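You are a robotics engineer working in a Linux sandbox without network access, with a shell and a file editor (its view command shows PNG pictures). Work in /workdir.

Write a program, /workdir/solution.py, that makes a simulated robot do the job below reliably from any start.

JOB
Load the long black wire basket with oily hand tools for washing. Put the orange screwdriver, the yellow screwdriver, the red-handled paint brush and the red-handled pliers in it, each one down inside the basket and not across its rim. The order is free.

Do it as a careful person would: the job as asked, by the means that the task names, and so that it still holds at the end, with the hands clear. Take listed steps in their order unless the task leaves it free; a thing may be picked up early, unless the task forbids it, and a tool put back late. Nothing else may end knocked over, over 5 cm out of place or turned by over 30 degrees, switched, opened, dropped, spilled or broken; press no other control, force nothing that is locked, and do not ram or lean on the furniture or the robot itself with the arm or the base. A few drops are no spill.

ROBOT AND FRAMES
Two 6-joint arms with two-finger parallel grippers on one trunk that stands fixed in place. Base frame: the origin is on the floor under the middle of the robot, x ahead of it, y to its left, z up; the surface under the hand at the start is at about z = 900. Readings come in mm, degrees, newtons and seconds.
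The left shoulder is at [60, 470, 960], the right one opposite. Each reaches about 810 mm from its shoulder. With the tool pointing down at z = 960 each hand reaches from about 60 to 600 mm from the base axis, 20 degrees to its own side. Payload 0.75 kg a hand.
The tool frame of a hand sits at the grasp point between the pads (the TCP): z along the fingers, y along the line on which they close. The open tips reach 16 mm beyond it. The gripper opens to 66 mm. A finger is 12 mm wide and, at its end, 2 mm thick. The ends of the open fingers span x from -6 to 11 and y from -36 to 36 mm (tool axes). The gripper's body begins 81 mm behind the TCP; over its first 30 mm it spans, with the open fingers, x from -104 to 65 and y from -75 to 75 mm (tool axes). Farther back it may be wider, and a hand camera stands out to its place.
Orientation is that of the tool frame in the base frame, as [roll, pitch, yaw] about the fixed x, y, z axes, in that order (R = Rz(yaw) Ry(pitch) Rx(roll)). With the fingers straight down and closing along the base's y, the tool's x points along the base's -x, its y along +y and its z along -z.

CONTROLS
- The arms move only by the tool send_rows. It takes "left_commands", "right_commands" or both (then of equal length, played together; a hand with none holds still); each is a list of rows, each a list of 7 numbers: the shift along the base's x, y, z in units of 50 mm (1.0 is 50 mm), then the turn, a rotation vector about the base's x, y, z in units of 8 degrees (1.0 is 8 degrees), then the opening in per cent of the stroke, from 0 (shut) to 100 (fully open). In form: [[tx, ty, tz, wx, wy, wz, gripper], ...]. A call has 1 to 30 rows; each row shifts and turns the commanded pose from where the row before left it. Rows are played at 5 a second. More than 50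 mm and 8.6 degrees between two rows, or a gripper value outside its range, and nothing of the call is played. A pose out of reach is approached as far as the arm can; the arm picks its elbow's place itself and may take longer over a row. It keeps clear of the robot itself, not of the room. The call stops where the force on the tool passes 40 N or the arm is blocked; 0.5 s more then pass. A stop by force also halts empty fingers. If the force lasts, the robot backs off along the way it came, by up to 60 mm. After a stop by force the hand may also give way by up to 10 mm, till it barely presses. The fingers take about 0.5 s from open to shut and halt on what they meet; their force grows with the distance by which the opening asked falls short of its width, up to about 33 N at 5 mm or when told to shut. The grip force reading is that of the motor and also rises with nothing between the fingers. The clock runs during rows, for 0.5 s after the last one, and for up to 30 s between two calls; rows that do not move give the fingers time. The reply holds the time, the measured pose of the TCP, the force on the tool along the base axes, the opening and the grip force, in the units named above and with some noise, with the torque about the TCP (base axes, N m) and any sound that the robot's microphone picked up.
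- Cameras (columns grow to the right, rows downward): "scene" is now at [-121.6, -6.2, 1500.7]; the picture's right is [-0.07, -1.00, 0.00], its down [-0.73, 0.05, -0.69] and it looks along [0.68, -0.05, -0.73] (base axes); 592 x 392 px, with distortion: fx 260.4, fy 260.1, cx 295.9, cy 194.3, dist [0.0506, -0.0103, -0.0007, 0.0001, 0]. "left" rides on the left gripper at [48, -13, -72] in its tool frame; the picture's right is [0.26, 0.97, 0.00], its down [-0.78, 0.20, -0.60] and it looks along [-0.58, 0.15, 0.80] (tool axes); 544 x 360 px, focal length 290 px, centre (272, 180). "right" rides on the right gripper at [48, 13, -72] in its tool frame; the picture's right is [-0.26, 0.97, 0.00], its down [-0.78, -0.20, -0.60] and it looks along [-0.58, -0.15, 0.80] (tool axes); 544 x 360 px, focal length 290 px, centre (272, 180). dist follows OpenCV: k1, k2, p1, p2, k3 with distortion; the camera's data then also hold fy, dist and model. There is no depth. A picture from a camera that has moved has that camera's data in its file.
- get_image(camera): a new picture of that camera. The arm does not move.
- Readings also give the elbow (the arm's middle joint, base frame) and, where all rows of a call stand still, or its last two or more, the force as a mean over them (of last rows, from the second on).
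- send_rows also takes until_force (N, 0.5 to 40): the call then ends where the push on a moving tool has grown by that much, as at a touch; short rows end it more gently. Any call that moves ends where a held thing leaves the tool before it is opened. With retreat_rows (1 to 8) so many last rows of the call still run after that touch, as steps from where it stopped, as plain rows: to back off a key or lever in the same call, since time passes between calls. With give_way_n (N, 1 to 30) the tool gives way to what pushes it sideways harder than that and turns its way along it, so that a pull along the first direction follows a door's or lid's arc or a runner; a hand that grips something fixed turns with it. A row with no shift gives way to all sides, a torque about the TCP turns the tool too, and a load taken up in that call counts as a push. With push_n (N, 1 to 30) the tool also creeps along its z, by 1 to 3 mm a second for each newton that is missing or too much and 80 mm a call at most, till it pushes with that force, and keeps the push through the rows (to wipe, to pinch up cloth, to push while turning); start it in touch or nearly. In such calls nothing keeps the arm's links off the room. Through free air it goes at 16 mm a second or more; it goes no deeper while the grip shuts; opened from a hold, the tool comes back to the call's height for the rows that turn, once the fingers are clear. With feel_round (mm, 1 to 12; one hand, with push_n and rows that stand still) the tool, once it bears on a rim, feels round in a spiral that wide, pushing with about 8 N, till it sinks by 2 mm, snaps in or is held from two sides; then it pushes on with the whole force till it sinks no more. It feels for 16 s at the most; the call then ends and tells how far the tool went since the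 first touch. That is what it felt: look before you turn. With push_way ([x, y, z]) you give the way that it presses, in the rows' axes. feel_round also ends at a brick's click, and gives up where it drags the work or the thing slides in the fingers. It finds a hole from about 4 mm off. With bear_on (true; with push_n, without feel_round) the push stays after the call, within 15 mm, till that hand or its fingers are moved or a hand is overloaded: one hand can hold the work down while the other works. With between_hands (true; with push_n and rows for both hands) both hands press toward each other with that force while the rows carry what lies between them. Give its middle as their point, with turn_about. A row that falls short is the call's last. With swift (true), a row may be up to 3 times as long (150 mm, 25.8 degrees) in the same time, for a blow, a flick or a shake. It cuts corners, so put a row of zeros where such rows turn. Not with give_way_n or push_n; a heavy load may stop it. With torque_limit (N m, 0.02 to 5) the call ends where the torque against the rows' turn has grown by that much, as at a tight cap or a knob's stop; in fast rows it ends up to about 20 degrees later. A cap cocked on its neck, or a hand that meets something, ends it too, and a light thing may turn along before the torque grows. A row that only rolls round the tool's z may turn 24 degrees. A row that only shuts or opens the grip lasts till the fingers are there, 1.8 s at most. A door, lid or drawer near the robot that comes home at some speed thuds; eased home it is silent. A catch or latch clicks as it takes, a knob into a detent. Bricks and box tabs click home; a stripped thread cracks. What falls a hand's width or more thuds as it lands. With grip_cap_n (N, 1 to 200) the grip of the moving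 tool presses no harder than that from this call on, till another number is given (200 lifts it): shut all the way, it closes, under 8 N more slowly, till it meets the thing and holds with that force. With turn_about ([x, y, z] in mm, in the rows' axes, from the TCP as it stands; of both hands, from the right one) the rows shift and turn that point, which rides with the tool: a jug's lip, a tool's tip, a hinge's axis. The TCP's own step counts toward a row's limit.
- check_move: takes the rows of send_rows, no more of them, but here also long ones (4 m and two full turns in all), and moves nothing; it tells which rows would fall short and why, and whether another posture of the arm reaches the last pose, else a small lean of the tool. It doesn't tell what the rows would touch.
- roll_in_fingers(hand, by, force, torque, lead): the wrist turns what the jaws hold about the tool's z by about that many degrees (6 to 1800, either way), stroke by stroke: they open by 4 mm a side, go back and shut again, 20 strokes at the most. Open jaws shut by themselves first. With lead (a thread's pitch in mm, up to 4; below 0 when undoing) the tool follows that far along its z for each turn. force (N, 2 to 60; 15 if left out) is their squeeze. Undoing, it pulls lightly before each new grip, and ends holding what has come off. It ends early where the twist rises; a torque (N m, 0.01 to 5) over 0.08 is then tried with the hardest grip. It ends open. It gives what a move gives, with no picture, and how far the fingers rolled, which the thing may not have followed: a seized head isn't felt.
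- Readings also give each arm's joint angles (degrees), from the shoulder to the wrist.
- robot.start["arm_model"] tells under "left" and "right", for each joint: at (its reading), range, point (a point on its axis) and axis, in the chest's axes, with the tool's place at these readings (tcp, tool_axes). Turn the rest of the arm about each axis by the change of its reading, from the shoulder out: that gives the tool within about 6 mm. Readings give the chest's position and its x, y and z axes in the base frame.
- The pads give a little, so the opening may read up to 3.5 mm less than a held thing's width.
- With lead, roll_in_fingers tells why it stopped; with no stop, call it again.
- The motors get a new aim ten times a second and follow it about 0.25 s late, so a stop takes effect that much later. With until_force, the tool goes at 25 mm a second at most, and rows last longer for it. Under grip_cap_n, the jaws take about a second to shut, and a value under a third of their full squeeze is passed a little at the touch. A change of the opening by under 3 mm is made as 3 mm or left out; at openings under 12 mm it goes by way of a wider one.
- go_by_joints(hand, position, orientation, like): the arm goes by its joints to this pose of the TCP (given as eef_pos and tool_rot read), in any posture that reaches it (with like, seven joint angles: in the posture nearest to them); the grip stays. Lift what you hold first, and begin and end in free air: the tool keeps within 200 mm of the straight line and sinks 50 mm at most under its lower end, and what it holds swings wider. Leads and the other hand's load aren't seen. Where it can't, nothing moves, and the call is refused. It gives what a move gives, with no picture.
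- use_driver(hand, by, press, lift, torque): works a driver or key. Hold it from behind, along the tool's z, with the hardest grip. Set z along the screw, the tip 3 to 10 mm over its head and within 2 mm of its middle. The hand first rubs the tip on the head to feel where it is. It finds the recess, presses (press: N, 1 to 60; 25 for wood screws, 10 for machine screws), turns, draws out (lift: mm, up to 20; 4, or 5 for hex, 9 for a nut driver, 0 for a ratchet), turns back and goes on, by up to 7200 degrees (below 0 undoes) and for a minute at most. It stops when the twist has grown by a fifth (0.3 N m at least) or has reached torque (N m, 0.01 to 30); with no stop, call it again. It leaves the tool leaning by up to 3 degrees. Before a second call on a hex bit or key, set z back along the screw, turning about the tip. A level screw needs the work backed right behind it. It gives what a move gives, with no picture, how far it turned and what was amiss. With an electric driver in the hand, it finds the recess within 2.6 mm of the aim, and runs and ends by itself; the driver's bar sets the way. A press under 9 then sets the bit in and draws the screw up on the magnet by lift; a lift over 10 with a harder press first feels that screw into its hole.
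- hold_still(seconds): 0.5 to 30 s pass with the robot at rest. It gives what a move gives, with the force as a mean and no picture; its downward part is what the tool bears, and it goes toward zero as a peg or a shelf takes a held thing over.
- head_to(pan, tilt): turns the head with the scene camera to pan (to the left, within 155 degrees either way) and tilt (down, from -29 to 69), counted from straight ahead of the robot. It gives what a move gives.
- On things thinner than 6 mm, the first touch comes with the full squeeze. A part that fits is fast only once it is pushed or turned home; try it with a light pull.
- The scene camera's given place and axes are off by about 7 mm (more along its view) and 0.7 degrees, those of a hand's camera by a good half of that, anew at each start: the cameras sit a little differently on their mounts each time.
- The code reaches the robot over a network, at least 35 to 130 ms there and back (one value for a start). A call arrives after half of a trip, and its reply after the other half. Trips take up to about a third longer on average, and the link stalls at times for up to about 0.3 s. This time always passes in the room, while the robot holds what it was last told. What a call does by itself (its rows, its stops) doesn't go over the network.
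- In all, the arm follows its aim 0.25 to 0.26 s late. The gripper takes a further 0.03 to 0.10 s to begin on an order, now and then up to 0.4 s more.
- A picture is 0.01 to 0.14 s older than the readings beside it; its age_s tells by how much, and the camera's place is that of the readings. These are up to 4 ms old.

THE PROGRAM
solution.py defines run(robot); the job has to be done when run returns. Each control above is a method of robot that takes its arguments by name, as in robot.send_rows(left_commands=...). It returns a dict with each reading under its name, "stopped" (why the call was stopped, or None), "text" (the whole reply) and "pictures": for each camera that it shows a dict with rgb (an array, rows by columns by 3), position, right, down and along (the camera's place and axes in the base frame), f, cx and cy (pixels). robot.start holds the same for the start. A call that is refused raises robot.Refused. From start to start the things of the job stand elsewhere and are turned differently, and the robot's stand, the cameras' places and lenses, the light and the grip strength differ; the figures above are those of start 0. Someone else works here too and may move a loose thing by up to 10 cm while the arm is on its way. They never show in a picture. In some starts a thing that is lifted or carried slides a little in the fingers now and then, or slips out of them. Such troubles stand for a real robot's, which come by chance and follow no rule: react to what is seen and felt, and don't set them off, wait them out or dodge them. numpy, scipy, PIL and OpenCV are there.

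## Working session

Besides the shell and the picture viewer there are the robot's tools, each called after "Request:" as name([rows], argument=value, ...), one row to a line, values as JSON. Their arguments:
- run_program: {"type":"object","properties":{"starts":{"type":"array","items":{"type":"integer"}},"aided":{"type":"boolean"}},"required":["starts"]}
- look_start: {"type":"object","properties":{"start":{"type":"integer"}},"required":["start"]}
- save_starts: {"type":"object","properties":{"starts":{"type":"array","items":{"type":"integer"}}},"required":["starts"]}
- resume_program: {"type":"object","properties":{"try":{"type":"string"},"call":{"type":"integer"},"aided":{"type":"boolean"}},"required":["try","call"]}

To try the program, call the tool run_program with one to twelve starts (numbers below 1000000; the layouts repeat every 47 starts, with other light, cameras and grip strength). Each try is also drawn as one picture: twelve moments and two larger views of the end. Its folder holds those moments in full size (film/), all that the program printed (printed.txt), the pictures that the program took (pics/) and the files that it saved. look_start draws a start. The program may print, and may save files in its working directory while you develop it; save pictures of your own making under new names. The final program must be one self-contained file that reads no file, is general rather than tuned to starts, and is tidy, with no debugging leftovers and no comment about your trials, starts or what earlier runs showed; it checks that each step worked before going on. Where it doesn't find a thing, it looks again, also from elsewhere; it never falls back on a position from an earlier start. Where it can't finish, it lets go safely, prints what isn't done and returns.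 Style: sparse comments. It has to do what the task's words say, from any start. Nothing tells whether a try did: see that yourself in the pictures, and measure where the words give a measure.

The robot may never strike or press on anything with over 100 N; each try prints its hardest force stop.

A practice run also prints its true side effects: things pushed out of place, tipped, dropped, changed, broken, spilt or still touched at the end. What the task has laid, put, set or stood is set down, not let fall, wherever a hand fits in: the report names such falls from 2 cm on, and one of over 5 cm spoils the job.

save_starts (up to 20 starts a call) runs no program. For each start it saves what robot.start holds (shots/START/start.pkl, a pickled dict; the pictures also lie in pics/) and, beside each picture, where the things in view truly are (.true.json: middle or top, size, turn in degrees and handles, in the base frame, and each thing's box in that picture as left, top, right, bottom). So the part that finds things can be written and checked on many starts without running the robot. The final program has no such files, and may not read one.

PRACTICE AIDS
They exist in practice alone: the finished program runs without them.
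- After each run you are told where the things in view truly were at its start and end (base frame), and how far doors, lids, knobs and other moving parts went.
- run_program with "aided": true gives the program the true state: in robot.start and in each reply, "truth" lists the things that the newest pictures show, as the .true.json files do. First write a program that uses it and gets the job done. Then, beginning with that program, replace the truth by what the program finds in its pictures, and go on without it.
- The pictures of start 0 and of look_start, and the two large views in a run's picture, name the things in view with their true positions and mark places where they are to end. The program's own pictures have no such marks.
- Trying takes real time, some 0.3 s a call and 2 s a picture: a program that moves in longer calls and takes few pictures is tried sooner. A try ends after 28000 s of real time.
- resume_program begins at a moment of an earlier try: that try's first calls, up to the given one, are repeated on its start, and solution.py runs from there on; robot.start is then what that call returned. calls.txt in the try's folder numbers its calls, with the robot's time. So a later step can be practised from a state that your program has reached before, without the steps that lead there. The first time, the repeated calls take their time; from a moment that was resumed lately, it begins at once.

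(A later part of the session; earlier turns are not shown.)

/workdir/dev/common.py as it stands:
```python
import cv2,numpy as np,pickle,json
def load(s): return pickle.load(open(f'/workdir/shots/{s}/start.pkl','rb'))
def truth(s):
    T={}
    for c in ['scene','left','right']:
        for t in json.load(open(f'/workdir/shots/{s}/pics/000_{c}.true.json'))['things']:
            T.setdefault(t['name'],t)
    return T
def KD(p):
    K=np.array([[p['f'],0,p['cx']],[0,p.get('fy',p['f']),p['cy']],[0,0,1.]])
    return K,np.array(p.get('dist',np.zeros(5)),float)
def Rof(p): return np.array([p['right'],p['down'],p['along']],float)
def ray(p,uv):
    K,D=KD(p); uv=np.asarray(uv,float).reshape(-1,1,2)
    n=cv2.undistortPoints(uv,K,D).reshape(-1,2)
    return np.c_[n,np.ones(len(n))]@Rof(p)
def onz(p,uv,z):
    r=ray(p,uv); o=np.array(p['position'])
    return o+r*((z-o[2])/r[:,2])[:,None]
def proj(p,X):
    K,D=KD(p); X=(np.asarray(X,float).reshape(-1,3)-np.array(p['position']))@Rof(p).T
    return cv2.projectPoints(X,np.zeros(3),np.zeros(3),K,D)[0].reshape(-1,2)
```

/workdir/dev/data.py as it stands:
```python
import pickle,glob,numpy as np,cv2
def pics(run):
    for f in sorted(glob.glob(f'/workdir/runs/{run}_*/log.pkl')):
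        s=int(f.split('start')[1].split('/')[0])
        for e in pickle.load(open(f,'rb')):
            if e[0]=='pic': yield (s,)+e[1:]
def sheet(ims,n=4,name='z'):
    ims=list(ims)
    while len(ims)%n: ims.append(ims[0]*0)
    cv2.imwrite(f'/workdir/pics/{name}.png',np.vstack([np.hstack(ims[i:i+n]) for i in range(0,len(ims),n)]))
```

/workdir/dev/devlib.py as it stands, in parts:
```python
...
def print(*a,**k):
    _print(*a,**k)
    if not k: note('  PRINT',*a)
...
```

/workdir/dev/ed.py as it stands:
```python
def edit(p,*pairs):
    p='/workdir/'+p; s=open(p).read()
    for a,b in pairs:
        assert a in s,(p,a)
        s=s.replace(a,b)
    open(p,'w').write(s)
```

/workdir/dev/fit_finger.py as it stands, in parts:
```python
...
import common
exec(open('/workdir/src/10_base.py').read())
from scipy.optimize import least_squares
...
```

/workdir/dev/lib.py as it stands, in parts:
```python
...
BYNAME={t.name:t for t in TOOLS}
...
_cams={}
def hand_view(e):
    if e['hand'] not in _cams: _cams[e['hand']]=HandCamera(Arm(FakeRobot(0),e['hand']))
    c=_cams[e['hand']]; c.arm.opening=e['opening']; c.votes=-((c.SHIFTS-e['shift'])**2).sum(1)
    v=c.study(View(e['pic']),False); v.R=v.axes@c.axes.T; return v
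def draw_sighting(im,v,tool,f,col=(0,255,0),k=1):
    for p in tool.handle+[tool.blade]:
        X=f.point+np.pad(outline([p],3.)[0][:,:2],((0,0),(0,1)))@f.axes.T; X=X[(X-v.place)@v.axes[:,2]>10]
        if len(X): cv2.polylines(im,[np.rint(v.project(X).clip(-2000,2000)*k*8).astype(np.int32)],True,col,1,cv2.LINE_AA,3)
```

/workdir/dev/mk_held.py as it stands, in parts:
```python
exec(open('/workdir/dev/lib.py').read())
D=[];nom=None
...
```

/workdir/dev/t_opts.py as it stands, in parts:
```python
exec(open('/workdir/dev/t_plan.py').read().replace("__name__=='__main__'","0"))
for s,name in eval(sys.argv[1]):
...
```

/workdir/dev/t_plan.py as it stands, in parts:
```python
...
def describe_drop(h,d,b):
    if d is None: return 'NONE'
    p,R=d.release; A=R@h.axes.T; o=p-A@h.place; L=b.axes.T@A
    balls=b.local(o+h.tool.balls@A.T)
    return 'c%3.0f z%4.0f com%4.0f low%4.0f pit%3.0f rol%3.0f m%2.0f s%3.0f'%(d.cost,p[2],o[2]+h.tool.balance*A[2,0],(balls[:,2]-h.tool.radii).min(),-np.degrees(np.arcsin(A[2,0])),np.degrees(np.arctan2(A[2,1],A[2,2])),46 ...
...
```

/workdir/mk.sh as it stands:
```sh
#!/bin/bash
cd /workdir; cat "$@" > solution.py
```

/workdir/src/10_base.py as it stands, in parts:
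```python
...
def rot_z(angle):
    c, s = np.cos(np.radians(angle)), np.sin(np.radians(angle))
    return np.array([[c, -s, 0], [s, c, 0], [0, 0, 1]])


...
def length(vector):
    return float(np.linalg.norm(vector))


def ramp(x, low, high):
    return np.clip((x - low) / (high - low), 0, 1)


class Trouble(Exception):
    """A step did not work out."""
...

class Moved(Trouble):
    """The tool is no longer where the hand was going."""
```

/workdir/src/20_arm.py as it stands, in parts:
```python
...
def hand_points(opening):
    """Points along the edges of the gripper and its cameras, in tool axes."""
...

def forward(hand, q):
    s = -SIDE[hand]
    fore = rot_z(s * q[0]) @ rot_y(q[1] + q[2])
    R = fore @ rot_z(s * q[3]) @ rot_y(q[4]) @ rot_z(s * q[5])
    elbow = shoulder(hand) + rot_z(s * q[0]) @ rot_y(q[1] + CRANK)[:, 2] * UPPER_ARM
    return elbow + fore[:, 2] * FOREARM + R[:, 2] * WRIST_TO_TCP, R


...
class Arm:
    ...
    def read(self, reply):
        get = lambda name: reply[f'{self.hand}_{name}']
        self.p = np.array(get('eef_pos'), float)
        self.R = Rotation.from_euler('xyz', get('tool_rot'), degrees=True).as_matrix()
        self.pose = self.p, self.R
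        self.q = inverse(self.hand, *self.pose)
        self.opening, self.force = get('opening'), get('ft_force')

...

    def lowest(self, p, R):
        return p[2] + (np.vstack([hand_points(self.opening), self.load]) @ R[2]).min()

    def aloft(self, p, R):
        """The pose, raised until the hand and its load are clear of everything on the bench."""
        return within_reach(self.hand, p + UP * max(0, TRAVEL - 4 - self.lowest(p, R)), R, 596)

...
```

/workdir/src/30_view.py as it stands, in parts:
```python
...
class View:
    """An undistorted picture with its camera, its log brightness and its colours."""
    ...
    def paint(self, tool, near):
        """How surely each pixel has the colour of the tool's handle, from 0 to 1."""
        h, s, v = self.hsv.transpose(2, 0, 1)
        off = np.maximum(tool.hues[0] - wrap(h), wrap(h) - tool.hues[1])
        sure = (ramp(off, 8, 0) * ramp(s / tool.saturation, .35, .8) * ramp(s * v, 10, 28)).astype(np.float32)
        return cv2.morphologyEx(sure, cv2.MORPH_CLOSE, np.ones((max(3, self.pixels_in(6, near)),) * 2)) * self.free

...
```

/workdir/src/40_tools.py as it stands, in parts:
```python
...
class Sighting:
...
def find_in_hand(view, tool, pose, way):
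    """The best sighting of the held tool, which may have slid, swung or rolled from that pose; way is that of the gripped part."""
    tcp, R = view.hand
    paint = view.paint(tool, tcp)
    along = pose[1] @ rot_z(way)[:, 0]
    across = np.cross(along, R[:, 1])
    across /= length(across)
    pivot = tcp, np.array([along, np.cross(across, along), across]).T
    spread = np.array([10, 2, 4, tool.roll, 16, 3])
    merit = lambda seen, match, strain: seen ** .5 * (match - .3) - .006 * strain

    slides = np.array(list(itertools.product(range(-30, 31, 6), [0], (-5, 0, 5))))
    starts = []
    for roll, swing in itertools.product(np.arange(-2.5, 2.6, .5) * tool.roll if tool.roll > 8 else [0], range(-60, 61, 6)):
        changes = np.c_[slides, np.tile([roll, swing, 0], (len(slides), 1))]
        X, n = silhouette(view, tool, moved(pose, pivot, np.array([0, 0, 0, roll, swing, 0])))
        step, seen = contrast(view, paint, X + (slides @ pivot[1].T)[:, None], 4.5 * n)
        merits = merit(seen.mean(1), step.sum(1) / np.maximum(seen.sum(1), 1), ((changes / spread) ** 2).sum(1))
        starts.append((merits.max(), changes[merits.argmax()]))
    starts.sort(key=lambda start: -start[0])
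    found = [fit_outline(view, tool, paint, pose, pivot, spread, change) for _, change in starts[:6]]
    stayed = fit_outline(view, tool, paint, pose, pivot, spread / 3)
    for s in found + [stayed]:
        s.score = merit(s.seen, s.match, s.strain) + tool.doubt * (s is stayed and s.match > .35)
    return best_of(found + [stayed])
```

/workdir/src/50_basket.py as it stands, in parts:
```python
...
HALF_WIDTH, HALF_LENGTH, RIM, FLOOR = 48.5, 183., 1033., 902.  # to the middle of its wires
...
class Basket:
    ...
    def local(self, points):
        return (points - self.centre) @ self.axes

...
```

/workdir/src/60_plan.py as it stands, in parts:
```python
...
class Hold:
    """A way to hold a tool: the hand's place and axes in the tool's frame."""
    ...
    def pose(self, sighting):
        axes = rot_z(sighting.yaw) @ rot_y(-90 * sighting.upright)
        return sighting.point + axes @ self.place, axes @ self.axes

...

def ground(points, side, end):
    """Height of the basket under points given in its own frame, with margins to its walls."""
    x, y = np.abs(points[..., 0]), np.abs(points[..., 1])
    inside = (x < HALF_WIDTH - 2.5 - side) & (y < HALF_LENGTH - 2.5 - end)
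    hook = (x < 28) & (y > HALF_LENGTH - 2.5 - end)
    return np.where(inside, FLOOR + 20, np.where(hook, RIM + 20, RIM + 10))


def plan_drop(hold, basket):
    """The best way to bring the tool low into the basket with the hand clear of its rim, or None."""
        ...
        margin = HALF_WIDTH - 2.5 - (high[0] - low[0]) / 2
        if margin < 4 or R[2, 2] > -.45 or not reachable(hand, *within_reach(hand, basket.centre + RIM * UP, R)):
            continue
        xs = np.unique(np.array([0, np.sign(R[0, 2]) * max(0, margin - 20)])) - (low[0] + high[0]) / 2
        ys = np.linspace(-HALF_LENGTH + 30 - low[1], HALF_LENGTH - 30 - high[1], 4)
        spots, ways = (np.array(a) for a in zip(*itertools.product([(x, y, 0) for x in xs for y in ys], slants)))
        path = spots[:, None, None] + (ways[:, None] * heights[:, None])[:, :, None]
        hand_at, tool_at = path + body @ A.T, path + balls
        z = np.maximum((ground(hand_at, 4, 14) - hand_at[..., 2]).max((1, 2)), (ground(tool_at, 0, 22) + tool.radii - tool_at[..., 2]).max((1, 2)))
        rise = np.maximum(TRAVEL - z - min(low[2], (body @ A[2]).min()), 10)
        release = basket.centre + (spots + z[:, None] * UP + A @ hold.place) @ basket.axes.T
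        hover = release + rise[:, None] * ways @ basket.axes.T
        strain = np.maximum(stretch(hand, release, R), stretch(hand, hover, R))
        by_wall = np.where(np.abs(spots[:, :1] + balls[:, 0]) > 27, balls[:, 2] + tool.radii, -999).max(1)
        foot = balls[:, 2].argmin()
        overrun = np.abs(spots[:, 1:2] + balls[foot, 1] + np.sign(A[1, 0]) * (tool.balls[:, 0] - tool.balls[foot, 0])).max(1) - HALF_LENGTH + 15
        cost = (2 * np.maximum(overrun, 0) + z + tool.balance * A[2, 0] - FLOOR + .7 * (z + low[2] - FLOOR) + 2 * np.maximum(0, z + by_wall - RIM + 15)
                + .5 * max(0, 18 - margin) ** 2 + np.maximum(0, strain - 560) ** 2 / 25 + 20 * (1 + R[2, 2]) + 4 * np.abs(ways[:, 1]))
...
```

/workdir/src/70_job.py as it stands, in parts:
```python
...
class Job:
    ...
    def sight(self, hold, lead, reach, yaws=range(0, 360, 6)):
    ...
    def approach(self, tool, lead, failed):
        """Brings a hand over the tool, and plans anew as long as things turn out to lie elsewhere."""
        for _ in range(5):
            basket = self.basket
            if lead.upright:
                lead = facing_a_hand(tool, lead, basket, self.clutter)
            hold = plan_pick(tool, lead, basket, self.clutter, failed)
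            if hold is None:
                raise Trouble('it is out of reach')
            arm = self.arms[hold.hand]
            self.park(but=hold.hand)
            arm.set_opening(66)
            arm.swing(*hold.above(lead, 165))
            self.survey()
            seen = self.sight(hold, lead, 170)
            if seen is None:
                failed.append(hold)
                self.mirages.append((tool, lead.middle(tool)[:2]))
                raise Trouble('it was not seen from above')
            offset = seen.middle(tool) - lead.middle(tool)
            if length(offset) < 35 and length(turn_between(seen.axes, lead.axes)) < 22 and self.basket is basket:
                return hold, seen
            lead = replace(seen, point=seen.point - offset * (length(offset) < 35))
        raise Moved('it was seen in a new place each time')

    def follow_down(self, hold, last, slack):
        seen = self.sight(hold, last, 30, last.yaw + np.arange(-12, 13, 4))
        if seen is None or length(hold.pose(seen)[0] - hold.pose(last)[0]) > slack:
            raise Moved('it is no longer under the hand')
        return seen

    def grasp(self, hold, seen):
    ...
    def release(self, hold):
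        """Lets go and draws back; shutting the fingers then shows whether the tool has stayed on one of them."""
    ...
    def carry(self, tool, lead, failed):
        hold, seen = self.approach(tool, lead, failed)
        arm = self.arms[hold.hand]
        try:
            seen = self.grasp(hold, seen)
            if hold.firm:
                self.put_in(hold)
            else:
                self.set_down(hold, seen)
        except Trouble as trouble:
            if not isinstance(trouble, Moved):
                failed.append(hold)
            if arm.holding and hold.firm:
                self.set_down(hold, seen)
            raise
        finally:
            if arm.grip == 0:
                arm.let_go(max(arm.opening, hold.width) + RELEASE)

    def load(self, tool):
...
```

```bash
cd /workdir; grep -B4 'yellow.*no longer' runs/028_start{65,66,71,74}/notes.txt | cut -c14-200; cat > dev/t_last.py <<'E'
exec(open('/workdir/dev/lib.py').read())
ims=[]
for run,ns in eval(sys.argv[1]):
  L=pickle.load(open(f'/workdir/runs/{run}/log.pkl','rb')); N={int(l.split()[0]):l for l in open(f'/workdir/runs/{run}/notes.txt') if ' sight S' in l}
  import re
  for e in L:
    if e['kind']=='hand' and e['n'] in ns:
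        tool=BYNAME[e['hold'][0]]; v=hand_view(e)
        m=[float(x) for x in re.findall(r'-?\d+\.?\d*',N[e['n']].split('S(')[1])]
        im=e['pic']['rgb'][:,:,::-1].copy(); draw_sighting(im,v,tool,Sighting(np.array(m[:3]),rot_z(m[3]))); cv2.putText(im,'%s %d'%(run[-2:],e['n']),(4,350),0,.7,(0,255,255),2); ims.append(im)
        ims.append(np.repeat((v.paint(tool,np.array(m[:3]))*255).astype(np.uint8)[...,None],3,2))
sheet(ims,4)
E
python3 dev/t_last.py "[('028_start73',(152,166)),('027_start50',(153,167))]"
```

```text
t65/notes.txt-154  230s plan_pick H(right yel t-22 l0 +) S([ 416. -214.  912.] -66 seen 1.00 m 0.85 f 0.76 st 0 sc 1.44)
t65/notes.txt-159  242s sight S([ 420. -211.  911.] -66 seen 1.00 m 0.98 f 0.89 st 0 sc 1.91) 
t65/notes.txt-165  248s sight S([ 420. -210.  910.] -66 seen 1.00 m 0.99 f 0.85 st 0 sc 1.79) 
t65/notes.txt-168  250s sight - 
t65/notes.txt:  PRINT yellow screwdriver: it is no longer under the hand

t66/notes.txt-199  293s plan_pick H(right yel t-0 l0 -) S([ 359. -381.  911.] -102 seen 1.00 m 0.99 f 0.96 st 1 sc 1.92)
t66/notes.txt-203  301s sight S([ 352. -370.  913.] -102 seen 0.86 m 0.98 f 0.87 st 0 sc 1.76) 
t66/notes.txt-207  305s sight S([ 356. -374.  916.] -103 seen 0.71 m 1.00 f 0.71 st 1 sc 1.53) 
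t66/notes.txt-212  310s sight - 
t66/notes.txt:  PRINT yellow screwdriver: it is no longer under the hand

t71/notes.txt-160  246s sight S([ 377. -359.  917.] 85 seen 0.66 m 0.98 f 0.70 st 0 sc 1.47) 
t71/notes.txt-162  248s sight S([ 378. -358.  915.] 85 seen 0.71 m 0.96 f 0.74 st 0 sc 1.54) 
t71/notes.txt-171  256s touch_down - p[ 378. -357.  920.] op 41.2 g2 F[-2.3, -2.3, 10.2] exp 922
t71/notes.txt-172  256s sight S([ 382. -338.  905.] 84 seen 0.86 m 0.92 f 0.68 st 4 sc 1.52) 
t71/notes.txt:  PRINT yellow screwdriver: it is no longer under the hand

t74/notes.txt-147  241s plan_pick H(right yel t-33 l0 +) S([ 295. -412.  912.] -87 seen 1.00 m 0.85 f 0.84 st 0 sc 1.36)
t74/notes.txt-151  253s sight S([ 315. -422.  914.] -88 seen 1.00 m 0.95 f 0.84 st 0 sc 1.82) 
t74/notes.txt-157  258s sight S([ 313. -419.  914.] -87 seen 1.00 m 0.98 f 0.91 st 0 sc 1.92) 
t74/notes.txt-160  260s sight - 
t74/notes.txt:  PRINT yellow screwdriver: it is no longer under the hand
```

View /workdir/pics/z.png

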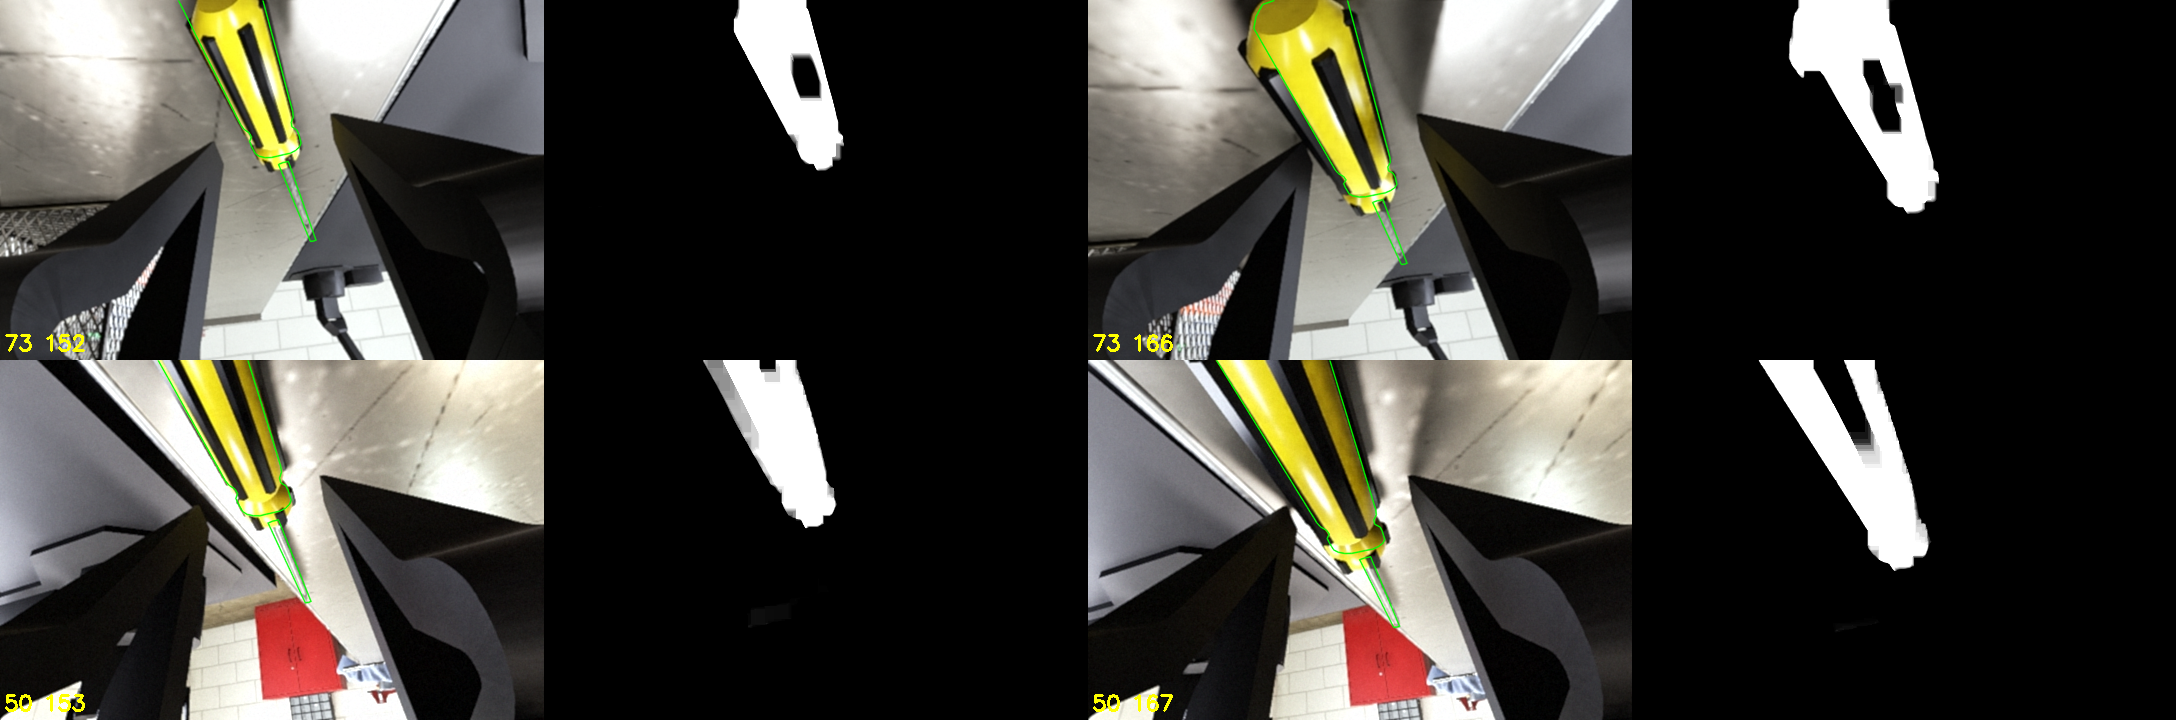

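```bash
cd /workdir; python3 - <<'E'
import sys; sys.path.insert(0,'/workdir/dev')
from ed import edit
edit('src/10_base.py',('''

class Moved(Trouble):
    """The tool is no longer where the hand was going."""
''',''))
edit('src/70_job.py',("raise Moved('it was seen in a new place each time')","raise Trouble('it was seen in a new place each time')"),
("""        seen = self.sight(hold, last, 30, last.yaw + np.arange(-12, 13, 4))
        if seen is None or length(hold.pose(seen)[0] - hold.pose(last)[0]) > slack:
            raise Moved('it is no longer under the hand')
        return seen
""","""        \"\"\"Sights the tool again; a shift along the line of sight alone is the picture's doubt about its height.\"\"\"
        arm = self.arms[hold.hand]
        seen = self.sight(hold, last, 30, last.yaw + np.arange(-12, 13, 4))
        if seen:
            was, now = (hold.pose(s)[0] - arm.p - arm.R @ self.cameras[hold.hand].place for s in (last, seen))
            if min(length(now - was), length(now * was[2] / now[2] - was)) < slack:
                return seen
        raise Trouble('it is no longer under the hand')
"""),
("""        except Trouble as trouble:
            if not isinstance(trouble, Moved):
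                failed.append(hold)
""","""        except Trouble:
            failed.append(hold)
"""))
edit('src/40_tools.py',("tool.doubt * (s is stayed and s.match > .35)","tool.doubt * (s is stayed and s.match > .35) * ramp(s.strain, 8, 3)"))
edit('dev/lib.py',("    c=_cams[e['hand']]; ","    c=_cams[e['hand']]; _v=View(e['pic']); c.place,c.axes=(_v.place-e['pose'][0])@e['pose'][1],e['pose'][1].T@_v.axes; "))
E
(python3 dev/t_held2.py 'lambda e:e["nom"][0][0] in "oy"' > /tmp/h1.txt &
python3 dev/t_held2.py 'lambda e:e["nom"][0][0] in "p"' > /tmp/h2.txt; wait); grep -h -e MOVED -e used /tmp/h1.txt /tmp/h2.txt; grep -h ' pai ' /tmp/h2.txt | grep -v MOVED | awk '{ if ($(NF-1)+0>24) print }'
```

```text
26 48 58 ora       MOVED [-12  -1  -2] [-1 -4  0] m 0.70|tilt 44 40 T45|low +16 +27
26 48 76 ora       MOVED [22  5 -7] [ 0 11  5] m 0.67|tilt 37 26 T30|low -18 +25
26 51 56 ora first MOVED [14  2 -6] [ 0 -2  1] m 0.77|tilt 1 3 T14|low -5 -0
26 57 55 ora first MOVED [14  0  2] [ -1 -10   3] m 0.88|tilt 1 10 T21|low +8 -8
27 57 58 ora first MOVED [14  0  2] [ 0 -8  3] m 0.87|tilt 1 8 T21|low +10 +2
orange screwdriver 150 used [-32.2 -11.7   8.6  19.8  27.9] fit [-21.4  -9.    6.4  24.3  30.1] moved 5
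yellow screwdriver 152 used [-14.4  -4.6   4.3  18.5  24.4] fit [-9.7 -4.6  6.6 20.6 45.1] moved 0
23 59 330 pli first MOVED [-17 -13   9] [ 4 16  3] m 0.25|tilt 1 16 T24|low +59 +21
23 75 161 pai first MOVED [-3  0 -4] [ -1 -34  -1] m 0.44|tilt 1 33 T34|low +77 +7
23 75 214 pai first MOVED [-4  0  0] [  2 -14   0] m 0.95|tilt 1 13 T20|low +42 +11
25 59 265 pli first MOVED [ 2  2 -2] [ 8 27  7] m 0.95|tilt 1 27 T26|low +59 +7
25 59 306 pli first MOVED [-1  1  3] [-13  -2   6] m 1.00|tilt 0 13 T21|low +38 +19
26 49 109 pai first MOVED [-1 -2  1] [  1 -26   0] m 0.60|tilt 0 27 T41|low +91 +27
26 57 339 pli       MOVED [-4 -5  4] [ 3 15  5] m 1.00|tilt 66 61 T67|low -9 +4
28 70 122 pai first MOVED [-3  0 -4] [ -1 -23   0] m 0.93|tilt 0 23 T28|low +65 +13
paint brush 155 used [-5.4  0.7 10.4 21.6 32.6] fit [-12.1  -1.1   6.5  17.4  28.1] moved 4
pliers 165 used [-46.2 -30.8   1.7  22.2  33.1] fit [-46.8 -34.1   3.2  22.4  24.7] moved 4
25 50 246 pai       same [-3  0  2] [ 0 -7  0] m 0.82|tilt 39 46 T45|low +26 +12
25 50 252 pai       same [-3  0  1] [ 0 -7  0] m 0.83|tilt 41 48 T47|low +26 +12
26 49 113 pai       same [1 1 0] [ 0 -1  0] m 0.81|tilt 43 43 T57|low +25 +25
26 49 119 pai       same [1 1 0] [ 1 -1  0] m 0.85|tilt 44 44 T58|low +25 +24
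26 49 124 pai       same [1 1 0] [1 1 1] m 0.83|tilt 42 41 T57|low +27 +28
28 70 125 pai       same [-2  0  0] [ 0 -8  0] m 0.97|tilt 50 55 T62|low +33 +20
```

```bash
cd /workdir; cat dev/t_plan.py; cat > dev/t_drop.py <<'E'
exec(open('/workdir/dev/lib.py').read())
out=[]
for e in pickle.load(open('/workdir/dev/held.pkl','rb')):
    if not e['first'] or e['run'][:3] not in ('026','028'): continue
    tool=BYNAME[e['nom'][0]]; h=Hold(e['hand'],tool,tool.grips[0],*e['nom'][1:],e['opening']+1,0,True); b=Basket(*e['basket'])
    d=plan_drop(h,b)
    if d is None: out.append((e['start'],tool.name[:3],e['hand'][0],None)); continue
    way=(d.hover[0]-d.release[0]); out.append((e['start'],tool.name[:3],e['hand'][0],int(d.cost),int(d.release[0][2]),round(abs(way[1]/way[2]),1)))
pickle.dump(out,open(sys.argv[1],'wb'))
E
time python3 dev/t_drop.py /tmp/d0.pkl
python3 - <<'E'
import sys; sys.path.insert(0,'/workdir/dev')
from ed import edit
edit('src/20_arm.py',('''    def lowest(self, p, R):
        return p[2] + (np.vstack([hand_points(self.opening), self.load]) @ R[2]).min()
''','''    def lowest(self, p, R, swing=0.):
        load = self.load @ R.T
        return p[2] + np.r_[hand_points(self.opening) @ R[2], load[:, 2] - droop(load, swing)].min()
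'''),("TRAVEL - 4 - self.lowest(p, R))","TRAVEL - 4 - self.lowest(p, R, 22))"),
('''def forward(hand, q):''','''def droop(load, swing):
    """How far the points of a load, given from the TCP, may sink if it swings in the fingers by that angle."""
    return np.radians(swing) * np.hypot(load[..., 0], load[..., 1])


def forward(hand, q):'''))
edit('src/60_plan.py',('''def ground(points, side, end):
    """Height of the basket under points given in its own frame, with margins to its walls."""''','''def ground(points, side, end, top=0.):
    """Height of the basket under points given in its own frame, with margins to its walls."""'''),
("np.where(hook, RIM + 20, RIM + 10))","np.where(hook, RIM + 20, RIM + 10) + top)"),
("""        z = np.maximum((ground(hand_at, 4, 14) - hand_at[..., 2]).max((1, 2)), (ground(tool_at, 0, 22) + tool.radii - tool_at[..., 2]).max((1, 2)))
""","""        under_tool = ground(tool_at, 0, 22, droop(balls - A @ hold.place, 16)) + tool.radii
        z = np.maximum((ground(hand_at, 4, 14) - hand_at[..., 2]).max((1, 2)), (under_tool - tool_at[..., 2]).max((1, 2)))
"""))
E
python3 dev/t_drop.py /tmp/d1.pkl; python3 - <<'E'
import pickle
a,b=(pickle.load(open(f'/tmp/d{i}.pkl','rb')) for i in (0,1))
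print(len(a),sum(x[-1]>0 for x in a if x[-1] is not None))
for x,y in zip(a,b):
    if x!=y: print(x,y[3:])
E
```

```text
exec(open('/workdir/dev/t_clutter.py').read().replace("__name__=='__main__'","0"))
def describe(h):
    G=h.axes; tilt=-np.degrees(np.arcsin(G[2,0]/np.hypot(G[2,0],G[2,2]))); lean=np.degrees(np.arcsin(G[2,1]/1))
    return '%s t%3.0f l%3.0f %s'%(h.hand[0],tilt,lean,('+' if G[0,0]>0 else '-')+' g%d'%h.tool.grips.index(h.grip)+('' if h.firm else ' WEAK'))
def describe_drop(h,d,b):
    if d is None: return 'NONE'
    p,R=d.release; A=R@h.axes.T; o=p-A@h.place; L=b.axes.T@A
    balls=b.local(o+h.tool.balls@A.T)
    return 'c%3.0f z%4.0f com%4.0f low%4.0f pit%3.0f rol%3.0f m%2.0f s%3.0f'%(d.cost,p[2],o[2]+h.tool.balance*A[2,0],(balls[:,2]-h.tool.radii).min(),-np.degrees(np.arcsin(A[2,0])),np.degrees(np.arctan2(A[2,1],A[2,2])),46-(abs(balls[:,0])+h.tool.radii).max(),max(stretch(h.hand,*d.hover),stretch(h.hand,*d.release)))
if __name__=='__main__':
  for s in eval(sys.argv[1]):
    T,b,S,C=world(s)
    for t in TOOLS:
        if len(sys.argv)>2 and t.name[:2] not in sys.argv[2:]: continue
        t0=time.time(); h=plan_pick(t,S[t],b,C); dt=time.time()-t0
        if h is None: print(s,t.name,'NO PICK'); continue
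        print('%2d'%s,t.name[:3],describe(h),'pc%3.0f s%3.0f'%(pick_cost(h,S[t],b,C),stretch(h.hand,*h.above(S[t],0))),'|',describe_drop(h,plan_drop(h,b),b),'%.1fs'%dt,flush=True)
101 78
(48, 'pai', 'l', 176, 1054, np.float64(0.6)) (195, 1054, np.float64(0.0))
(49, 'yel', 'r', 218, 1040, np.float64(1.2)) (227, 1040, np.float64(0.6))
(49, 'pli', 'r', 221, 1074, np.float64(0.6)) (262, 1094, np.float64(0.6))
(51, 'pai', 'l', 175, 1052, np.float64(0.6)) (185, 1053, np.float64(0.0))
(52, 'ora', 'r', 135, 1024, np.float64(1.2)) (147, 1024, np.float64(1.2))
(52, 'pai', 'l', 185, 1055, np.float64(0.6)) (226, 1044, np.float64(0.6))
(52, 'yel', 'r', 86, 976, np.float64(1.2)) (88, 976, np.float64(1.2))
(54, 'ora', 'r', 121, 1004, np.float64(1.2)) (124, 1004, np.float64(1.2))
(54, 'pai', 'l', 180, 1052, np.float64(0.6)) (205, 1069, np.float64(0.0))
(55, 'ora', 'r', 152, 1009, np.float64(1.2)) (165, 1027, np.float64(1.2))
(55, 'pai', 'l', 187, 1062, np.float64(0.6)) (208, 1062, np.float64(0.0))
(55, 'yel', 'r', 154, 1004, np.float64(1.2)) (154, 1017, np.float64(0.6))
(56, 'ora', 'r', 128, 1006, np.float64(1.2)) (131, 1008, np.float64(1.2))
(56, 'pai', 'l', 220, 1070, np.float64(0.6)) (229, 1080, np.float64(0.6))
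(57, 'ora', 'r', 156, 1025, np.float64(1.2)) (165, 1042, np.float64(1.2))
(57, 'pai', 'l', 185, 1062, np.float64(0.6)) (201, 1062, np.float64(0.0))
(57, 'yel', 'r', 168, 1009, np.float64(1.2)) (172, 1017, np.float64(1.2))
(57, 'pli', 'r', 180, 1048, np.float64(0.6)) (190, 1055, np.float64(0.0))
(57, 'pli', 'r', 184, 1052, np.float64(0.6)) (190, 1056, np.float64(0.0))
(58, 'pai', 'l', 176, 1052, np.float64(0.6)) (191, 1053, np.float64(0.0))
(60, 'yel', 'r', 131, 990, np.float64(0.6)) (133, 990, np.float64(0.6))
(61, 'pai', 'l', 229, 1072, np.float64(0.6)) (241, 1072, np.float64(0.0))
(61, 'yel', 'r', 157, 1004, np.float64(1.2)) (165, 1016, np.float64(1.2))
(62, 'ora', 'r', 174, 1039, np.float64(0.6)) (185, 1046, np.float64(0.0))
(62, 'pai', 'l', 182, 1055, np.float64(0.6)) (227, 1050, np.float64(0.0))
(62, 'yel', 'r', 140, 990, np.float64(0.6)) (151, 995, np.float64(0.6))
(62, 'pli', 'r', 169, 1048, np.float64(0.6)) (185, 1051, np.float64(0.6))
(63, 'pai', 'l', 186, 1054, np.float64(0.6)) (227, 1050, np.float64(0.0))
(63, 'yel', 'r', 82, 962, np.float64(0.6)) (101, 969, np.float64(0.0))
(64, 'pai', 'l', 172, 1056, np.float64(0.6)) (181, 1056, np.float64(0.0))
(65, 'ora', 'l', 192, 1038, np.float64(1.2)) (193, 1048, np.float64(1.2))
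(65, 'pai', 'l', 185, 1062, np.float64(0.6)) (195, 1062, np.float64(0.0))
(65, 'yel', 'r', 191, 1032, np.float64(1.2)) (201, 1048, np.float64(1.2))
(66, 'ora', 'r', 145, 1021, np.float64(1.2)) (150, 1029, np.float64(1.2))
(66, 'yel', 'r', 86, 976, np.float64(1.2)) (87, 976, np.float64(1.2))
(67, 'ora', 'r', 146, 1008, np.float64(1.2)) (148, 1030, np.float64(0.6))
(68, 'ora', 'r', 141, 1014, np.float64(1.2)) (152, 1014, np.float64(1.2))
(68, 'pai', 'l', 176, 1052, np.float64(0.6)) (191, 1053, np.float64(0.0))
(68, 'yel', 'r', 86, 976, np.float64(1.2)) (90, 976, np.float64(1.2))
(69, 'pai', 'l', 184, 1054, np.float64(0.6)) (227, 1050, np.float64(0.0))
(69, 'yel', 'r', 83, 962, np.float64(0.6)) (102, 969, np.float64(0.6))
(71, 'ora', 'r', 177, 1025, np.float64(1.2)) (179, 1035, np.float64(1.2))
(71, 'pai', 'l', 185, 1054, np.float64(0.6)) (228, 1050, np.float64(0.0))
(71, 'yel', 'r', 139, 990, np.float64(0.6)) (150, 995, np.float64(0.6))
(71, 'pli', 'r', 174, 1048, np.float64(0.6)) (188, 1051, np.float64(0.6))
(73, 'pai', 'l', 214, 1070, np.float64(0.6)) (225, 1080, np.float64(0.6))
(74, 'pai', 'l', 181, 1054, np.float64(0.6)) (227, 1050, np.float64(0.0))
(74, 'yel', 'r', 107, 976, np.float64(1.2)) (119, 977, np.float64(1.2))
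(75, 'ora', 'r', 143, 1015, np.float64(1.2)) (144, 1015, np.float64(1.2))
real	0m13.125s
user	0m12.659s
sys	0m0.489s
```

```bash
cd /workdir; cat > dev/t_drop2.py <<'E'
exec(open('/workdir/dev/t_plan.py').read().replace("if __name__=='__main__'","if 0"))
_d=droop
for e in pickle.load(open('/workdir/dev/held.pkl','rb')):
    if not e['first'] or e['run'][:3] not in ('026','028') or (e['start'],e['nom'][0][:3]) not in ((63,'pai'),(52,'pai'),(48,'pai'),(49,'pli'),(63,'yel'),(67,'ora')): continue
    tool=BYNAME[e['nom'][0]]; h=Hold(e['hand'],tool,tool.grips[0],*e['nom'][1:],e['opening']+1,0,True); b=Basket(*e['basket'])
    for k in (0,.6,1):
        droop=lambda a,s:_d(a,s*k)
        d=plan_drop(h,b); p,R=d.hover; tip=b.local(p+h.load()@R.T); tip=tip[tip[:,2].argmin()]
        print(e['start'],tool.name[:3],k,describe_drop(h,d,b),b.local(d.hover[0]).round(),b.local(d.release[0]).round(),'tip at hover',tip.round())
E
python3 dev/t_drop2.py
```

```text
48 pai 0 c177 z1054 com1032 low 953 pit 40 rol-30 m23 s568 [  -4.   73. 1173.] [  -4.    2. 1054.] tip at hover [ -16.  169. 1073.]
48 pai 0.6 c196 z1054 com1032 low 953 pit 40 rol-30 m23 s584 [  -4.   45. 1173.] [  -4.   45. 1054.] tip at hover [ -16.  140. 1073.]
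48 pai 1 c196 z1054 com1032 low 953 pit 40 rol-30 m23 s584 [  -4.   45. 1173.] [  -4.   45. 1054.] tip at hover [ -16.  140. 1073.]
49 pli 0 c221 z1075 com1055 low 973 pit-20 rol-60 m16 s569 [   4. -113. 1174.] [   4.  -53. 1075.] tip at hover [ -24. -177. 1078.]
49 pli 0.6 c245 z1086 com1067 low 985 pit-20 rol-60 m16 s574 [   4. -106. 1174.] [   4.  -53. 1086.] tip at hover [ -24. -170. 1078.]
49 pli 1 c263 z1094 com1075 low 993 pit-20 rol-60 m16 s577 [   4. -101. 1174.] [   4.  -53. 1094.] tip at hover [ -24. -165. 1078.]
52 pai 0 c186 z1055 com1032 low 954 pit 40 rol-30 m23 s576 [  -4.   73. 1173.] [  -4.    2. 1055.] tip at hover [ -16.  168. 1073.]
52 pai 0.6 c211 z1066 com1044 low 965 pit 40 rol-30 m23 s580 [  -4.   66. 1173.] [  -4.    2. 1066.] tip at hover [ -16.  162. 1073.]
52 pai 1 c227 z1044 com1056 low 984 pit-40 rol 10 m20 s574 [  -1.  102. 1132.] [  -1.   49. 1044.] tip at hover [   1.  157. 1076.]
63 pai 0 c187 z1054 com1032 low 953 pit 40 rol-30 m23 s577 [  -4.   73. 1173.] [  -4.    2. 1054.] tip at hover [ -16.  169. 1073.]
63 pai 0.6 c214 z1066 com1044 low 965 pit 40 rol-30 m23 s582 [  -4.   66. 1173.] [  -4.    2. 1066.] tip at hover [ -16.  162. 1073.]
63 pai 1 c228 z1050 com1062 low 990 pit-40 rol 20 m22 s561 [  -3.   93. 1132.] [  -3.   93. 1050.] tip at hover [  -3.  147. 1076.]
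63 yel 0 c 83 z 963 com 956 low 932 pit 10 rol  0 m33 s571 [  -0. -133. 1103.] [ -0. -49. 963.] tip at hover [   2.    1. 1073.]
63 yel 0.6 c 94 z 969 com 962 low 938 pit 10 rol  0 m33 s573 [  -0. -129. 1103.] [ -0. -49. 969.] tip at hover [   2.    5. 1073.]
63 yel 1 c101 z 969 com 963 low 953 pit  0 rol  0 m33 s569 [  -0.  -82. 1090.] [ -0. -82. 969.] tip at hover [  -3. -143. 1084.]
67 ora 0 c146 z1008 com1007 low 952 pit 20 rol  0 m27 s566 [  -0. -186. 1129.] [  -0.  -41. 1008.] tip at hover [  -2.  -33. 1073.]
67 ora 0.6 c149 z1030 com1027 low 925 pit 40 rol 10 m20 s568 [   7.  -47. 1177.] [   7.   42. 1030.] tip at hover [   8. -171. 1073.]
67 ora 1 c149 z1030 com1027 low 925 pit 40 rol 10 m20 s568 [   7.  -47. 1177.] [   7.   42. 1030.] tip at hover [   8. -171. 1073.]
```

```bash
cd /workdir; python3 - <<'E'
import sys; sys.path.insert(0,'/workdir/dev')
from ed import edit
edit('src/60_plan.py',("under_tool = ground(tool_at, 0, 22, droop(balls - A @ hold.place, 16)) + tool.radii","under_tool = np.maximum(ground(tool_at, 0, 22), ground(tool_at, 0, 4, droop(balls - A @ hold.place, 16))) + tool.radii"))
E
python3 dev/t_drop.py /tmp/d1.pkl; python3 - <<'E'
import pickle
a,b=(pickle.load(open(f'/tmp/d{i}.pkl','rb')) for i in (0,1))
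print([(x[:2],x[3],y[3]) for x,y in zip(a,b) if x!=y and y[3]>x[3]+5])
E
./mk.sh src/*.py dev/devlib.py
```

```text
[((51, 'pai'), 175, 185), ((54, 'pai'), 180, 193), ((58, 'pai'), 176, 188), ((68, 'pai'), 176, 189)]
```

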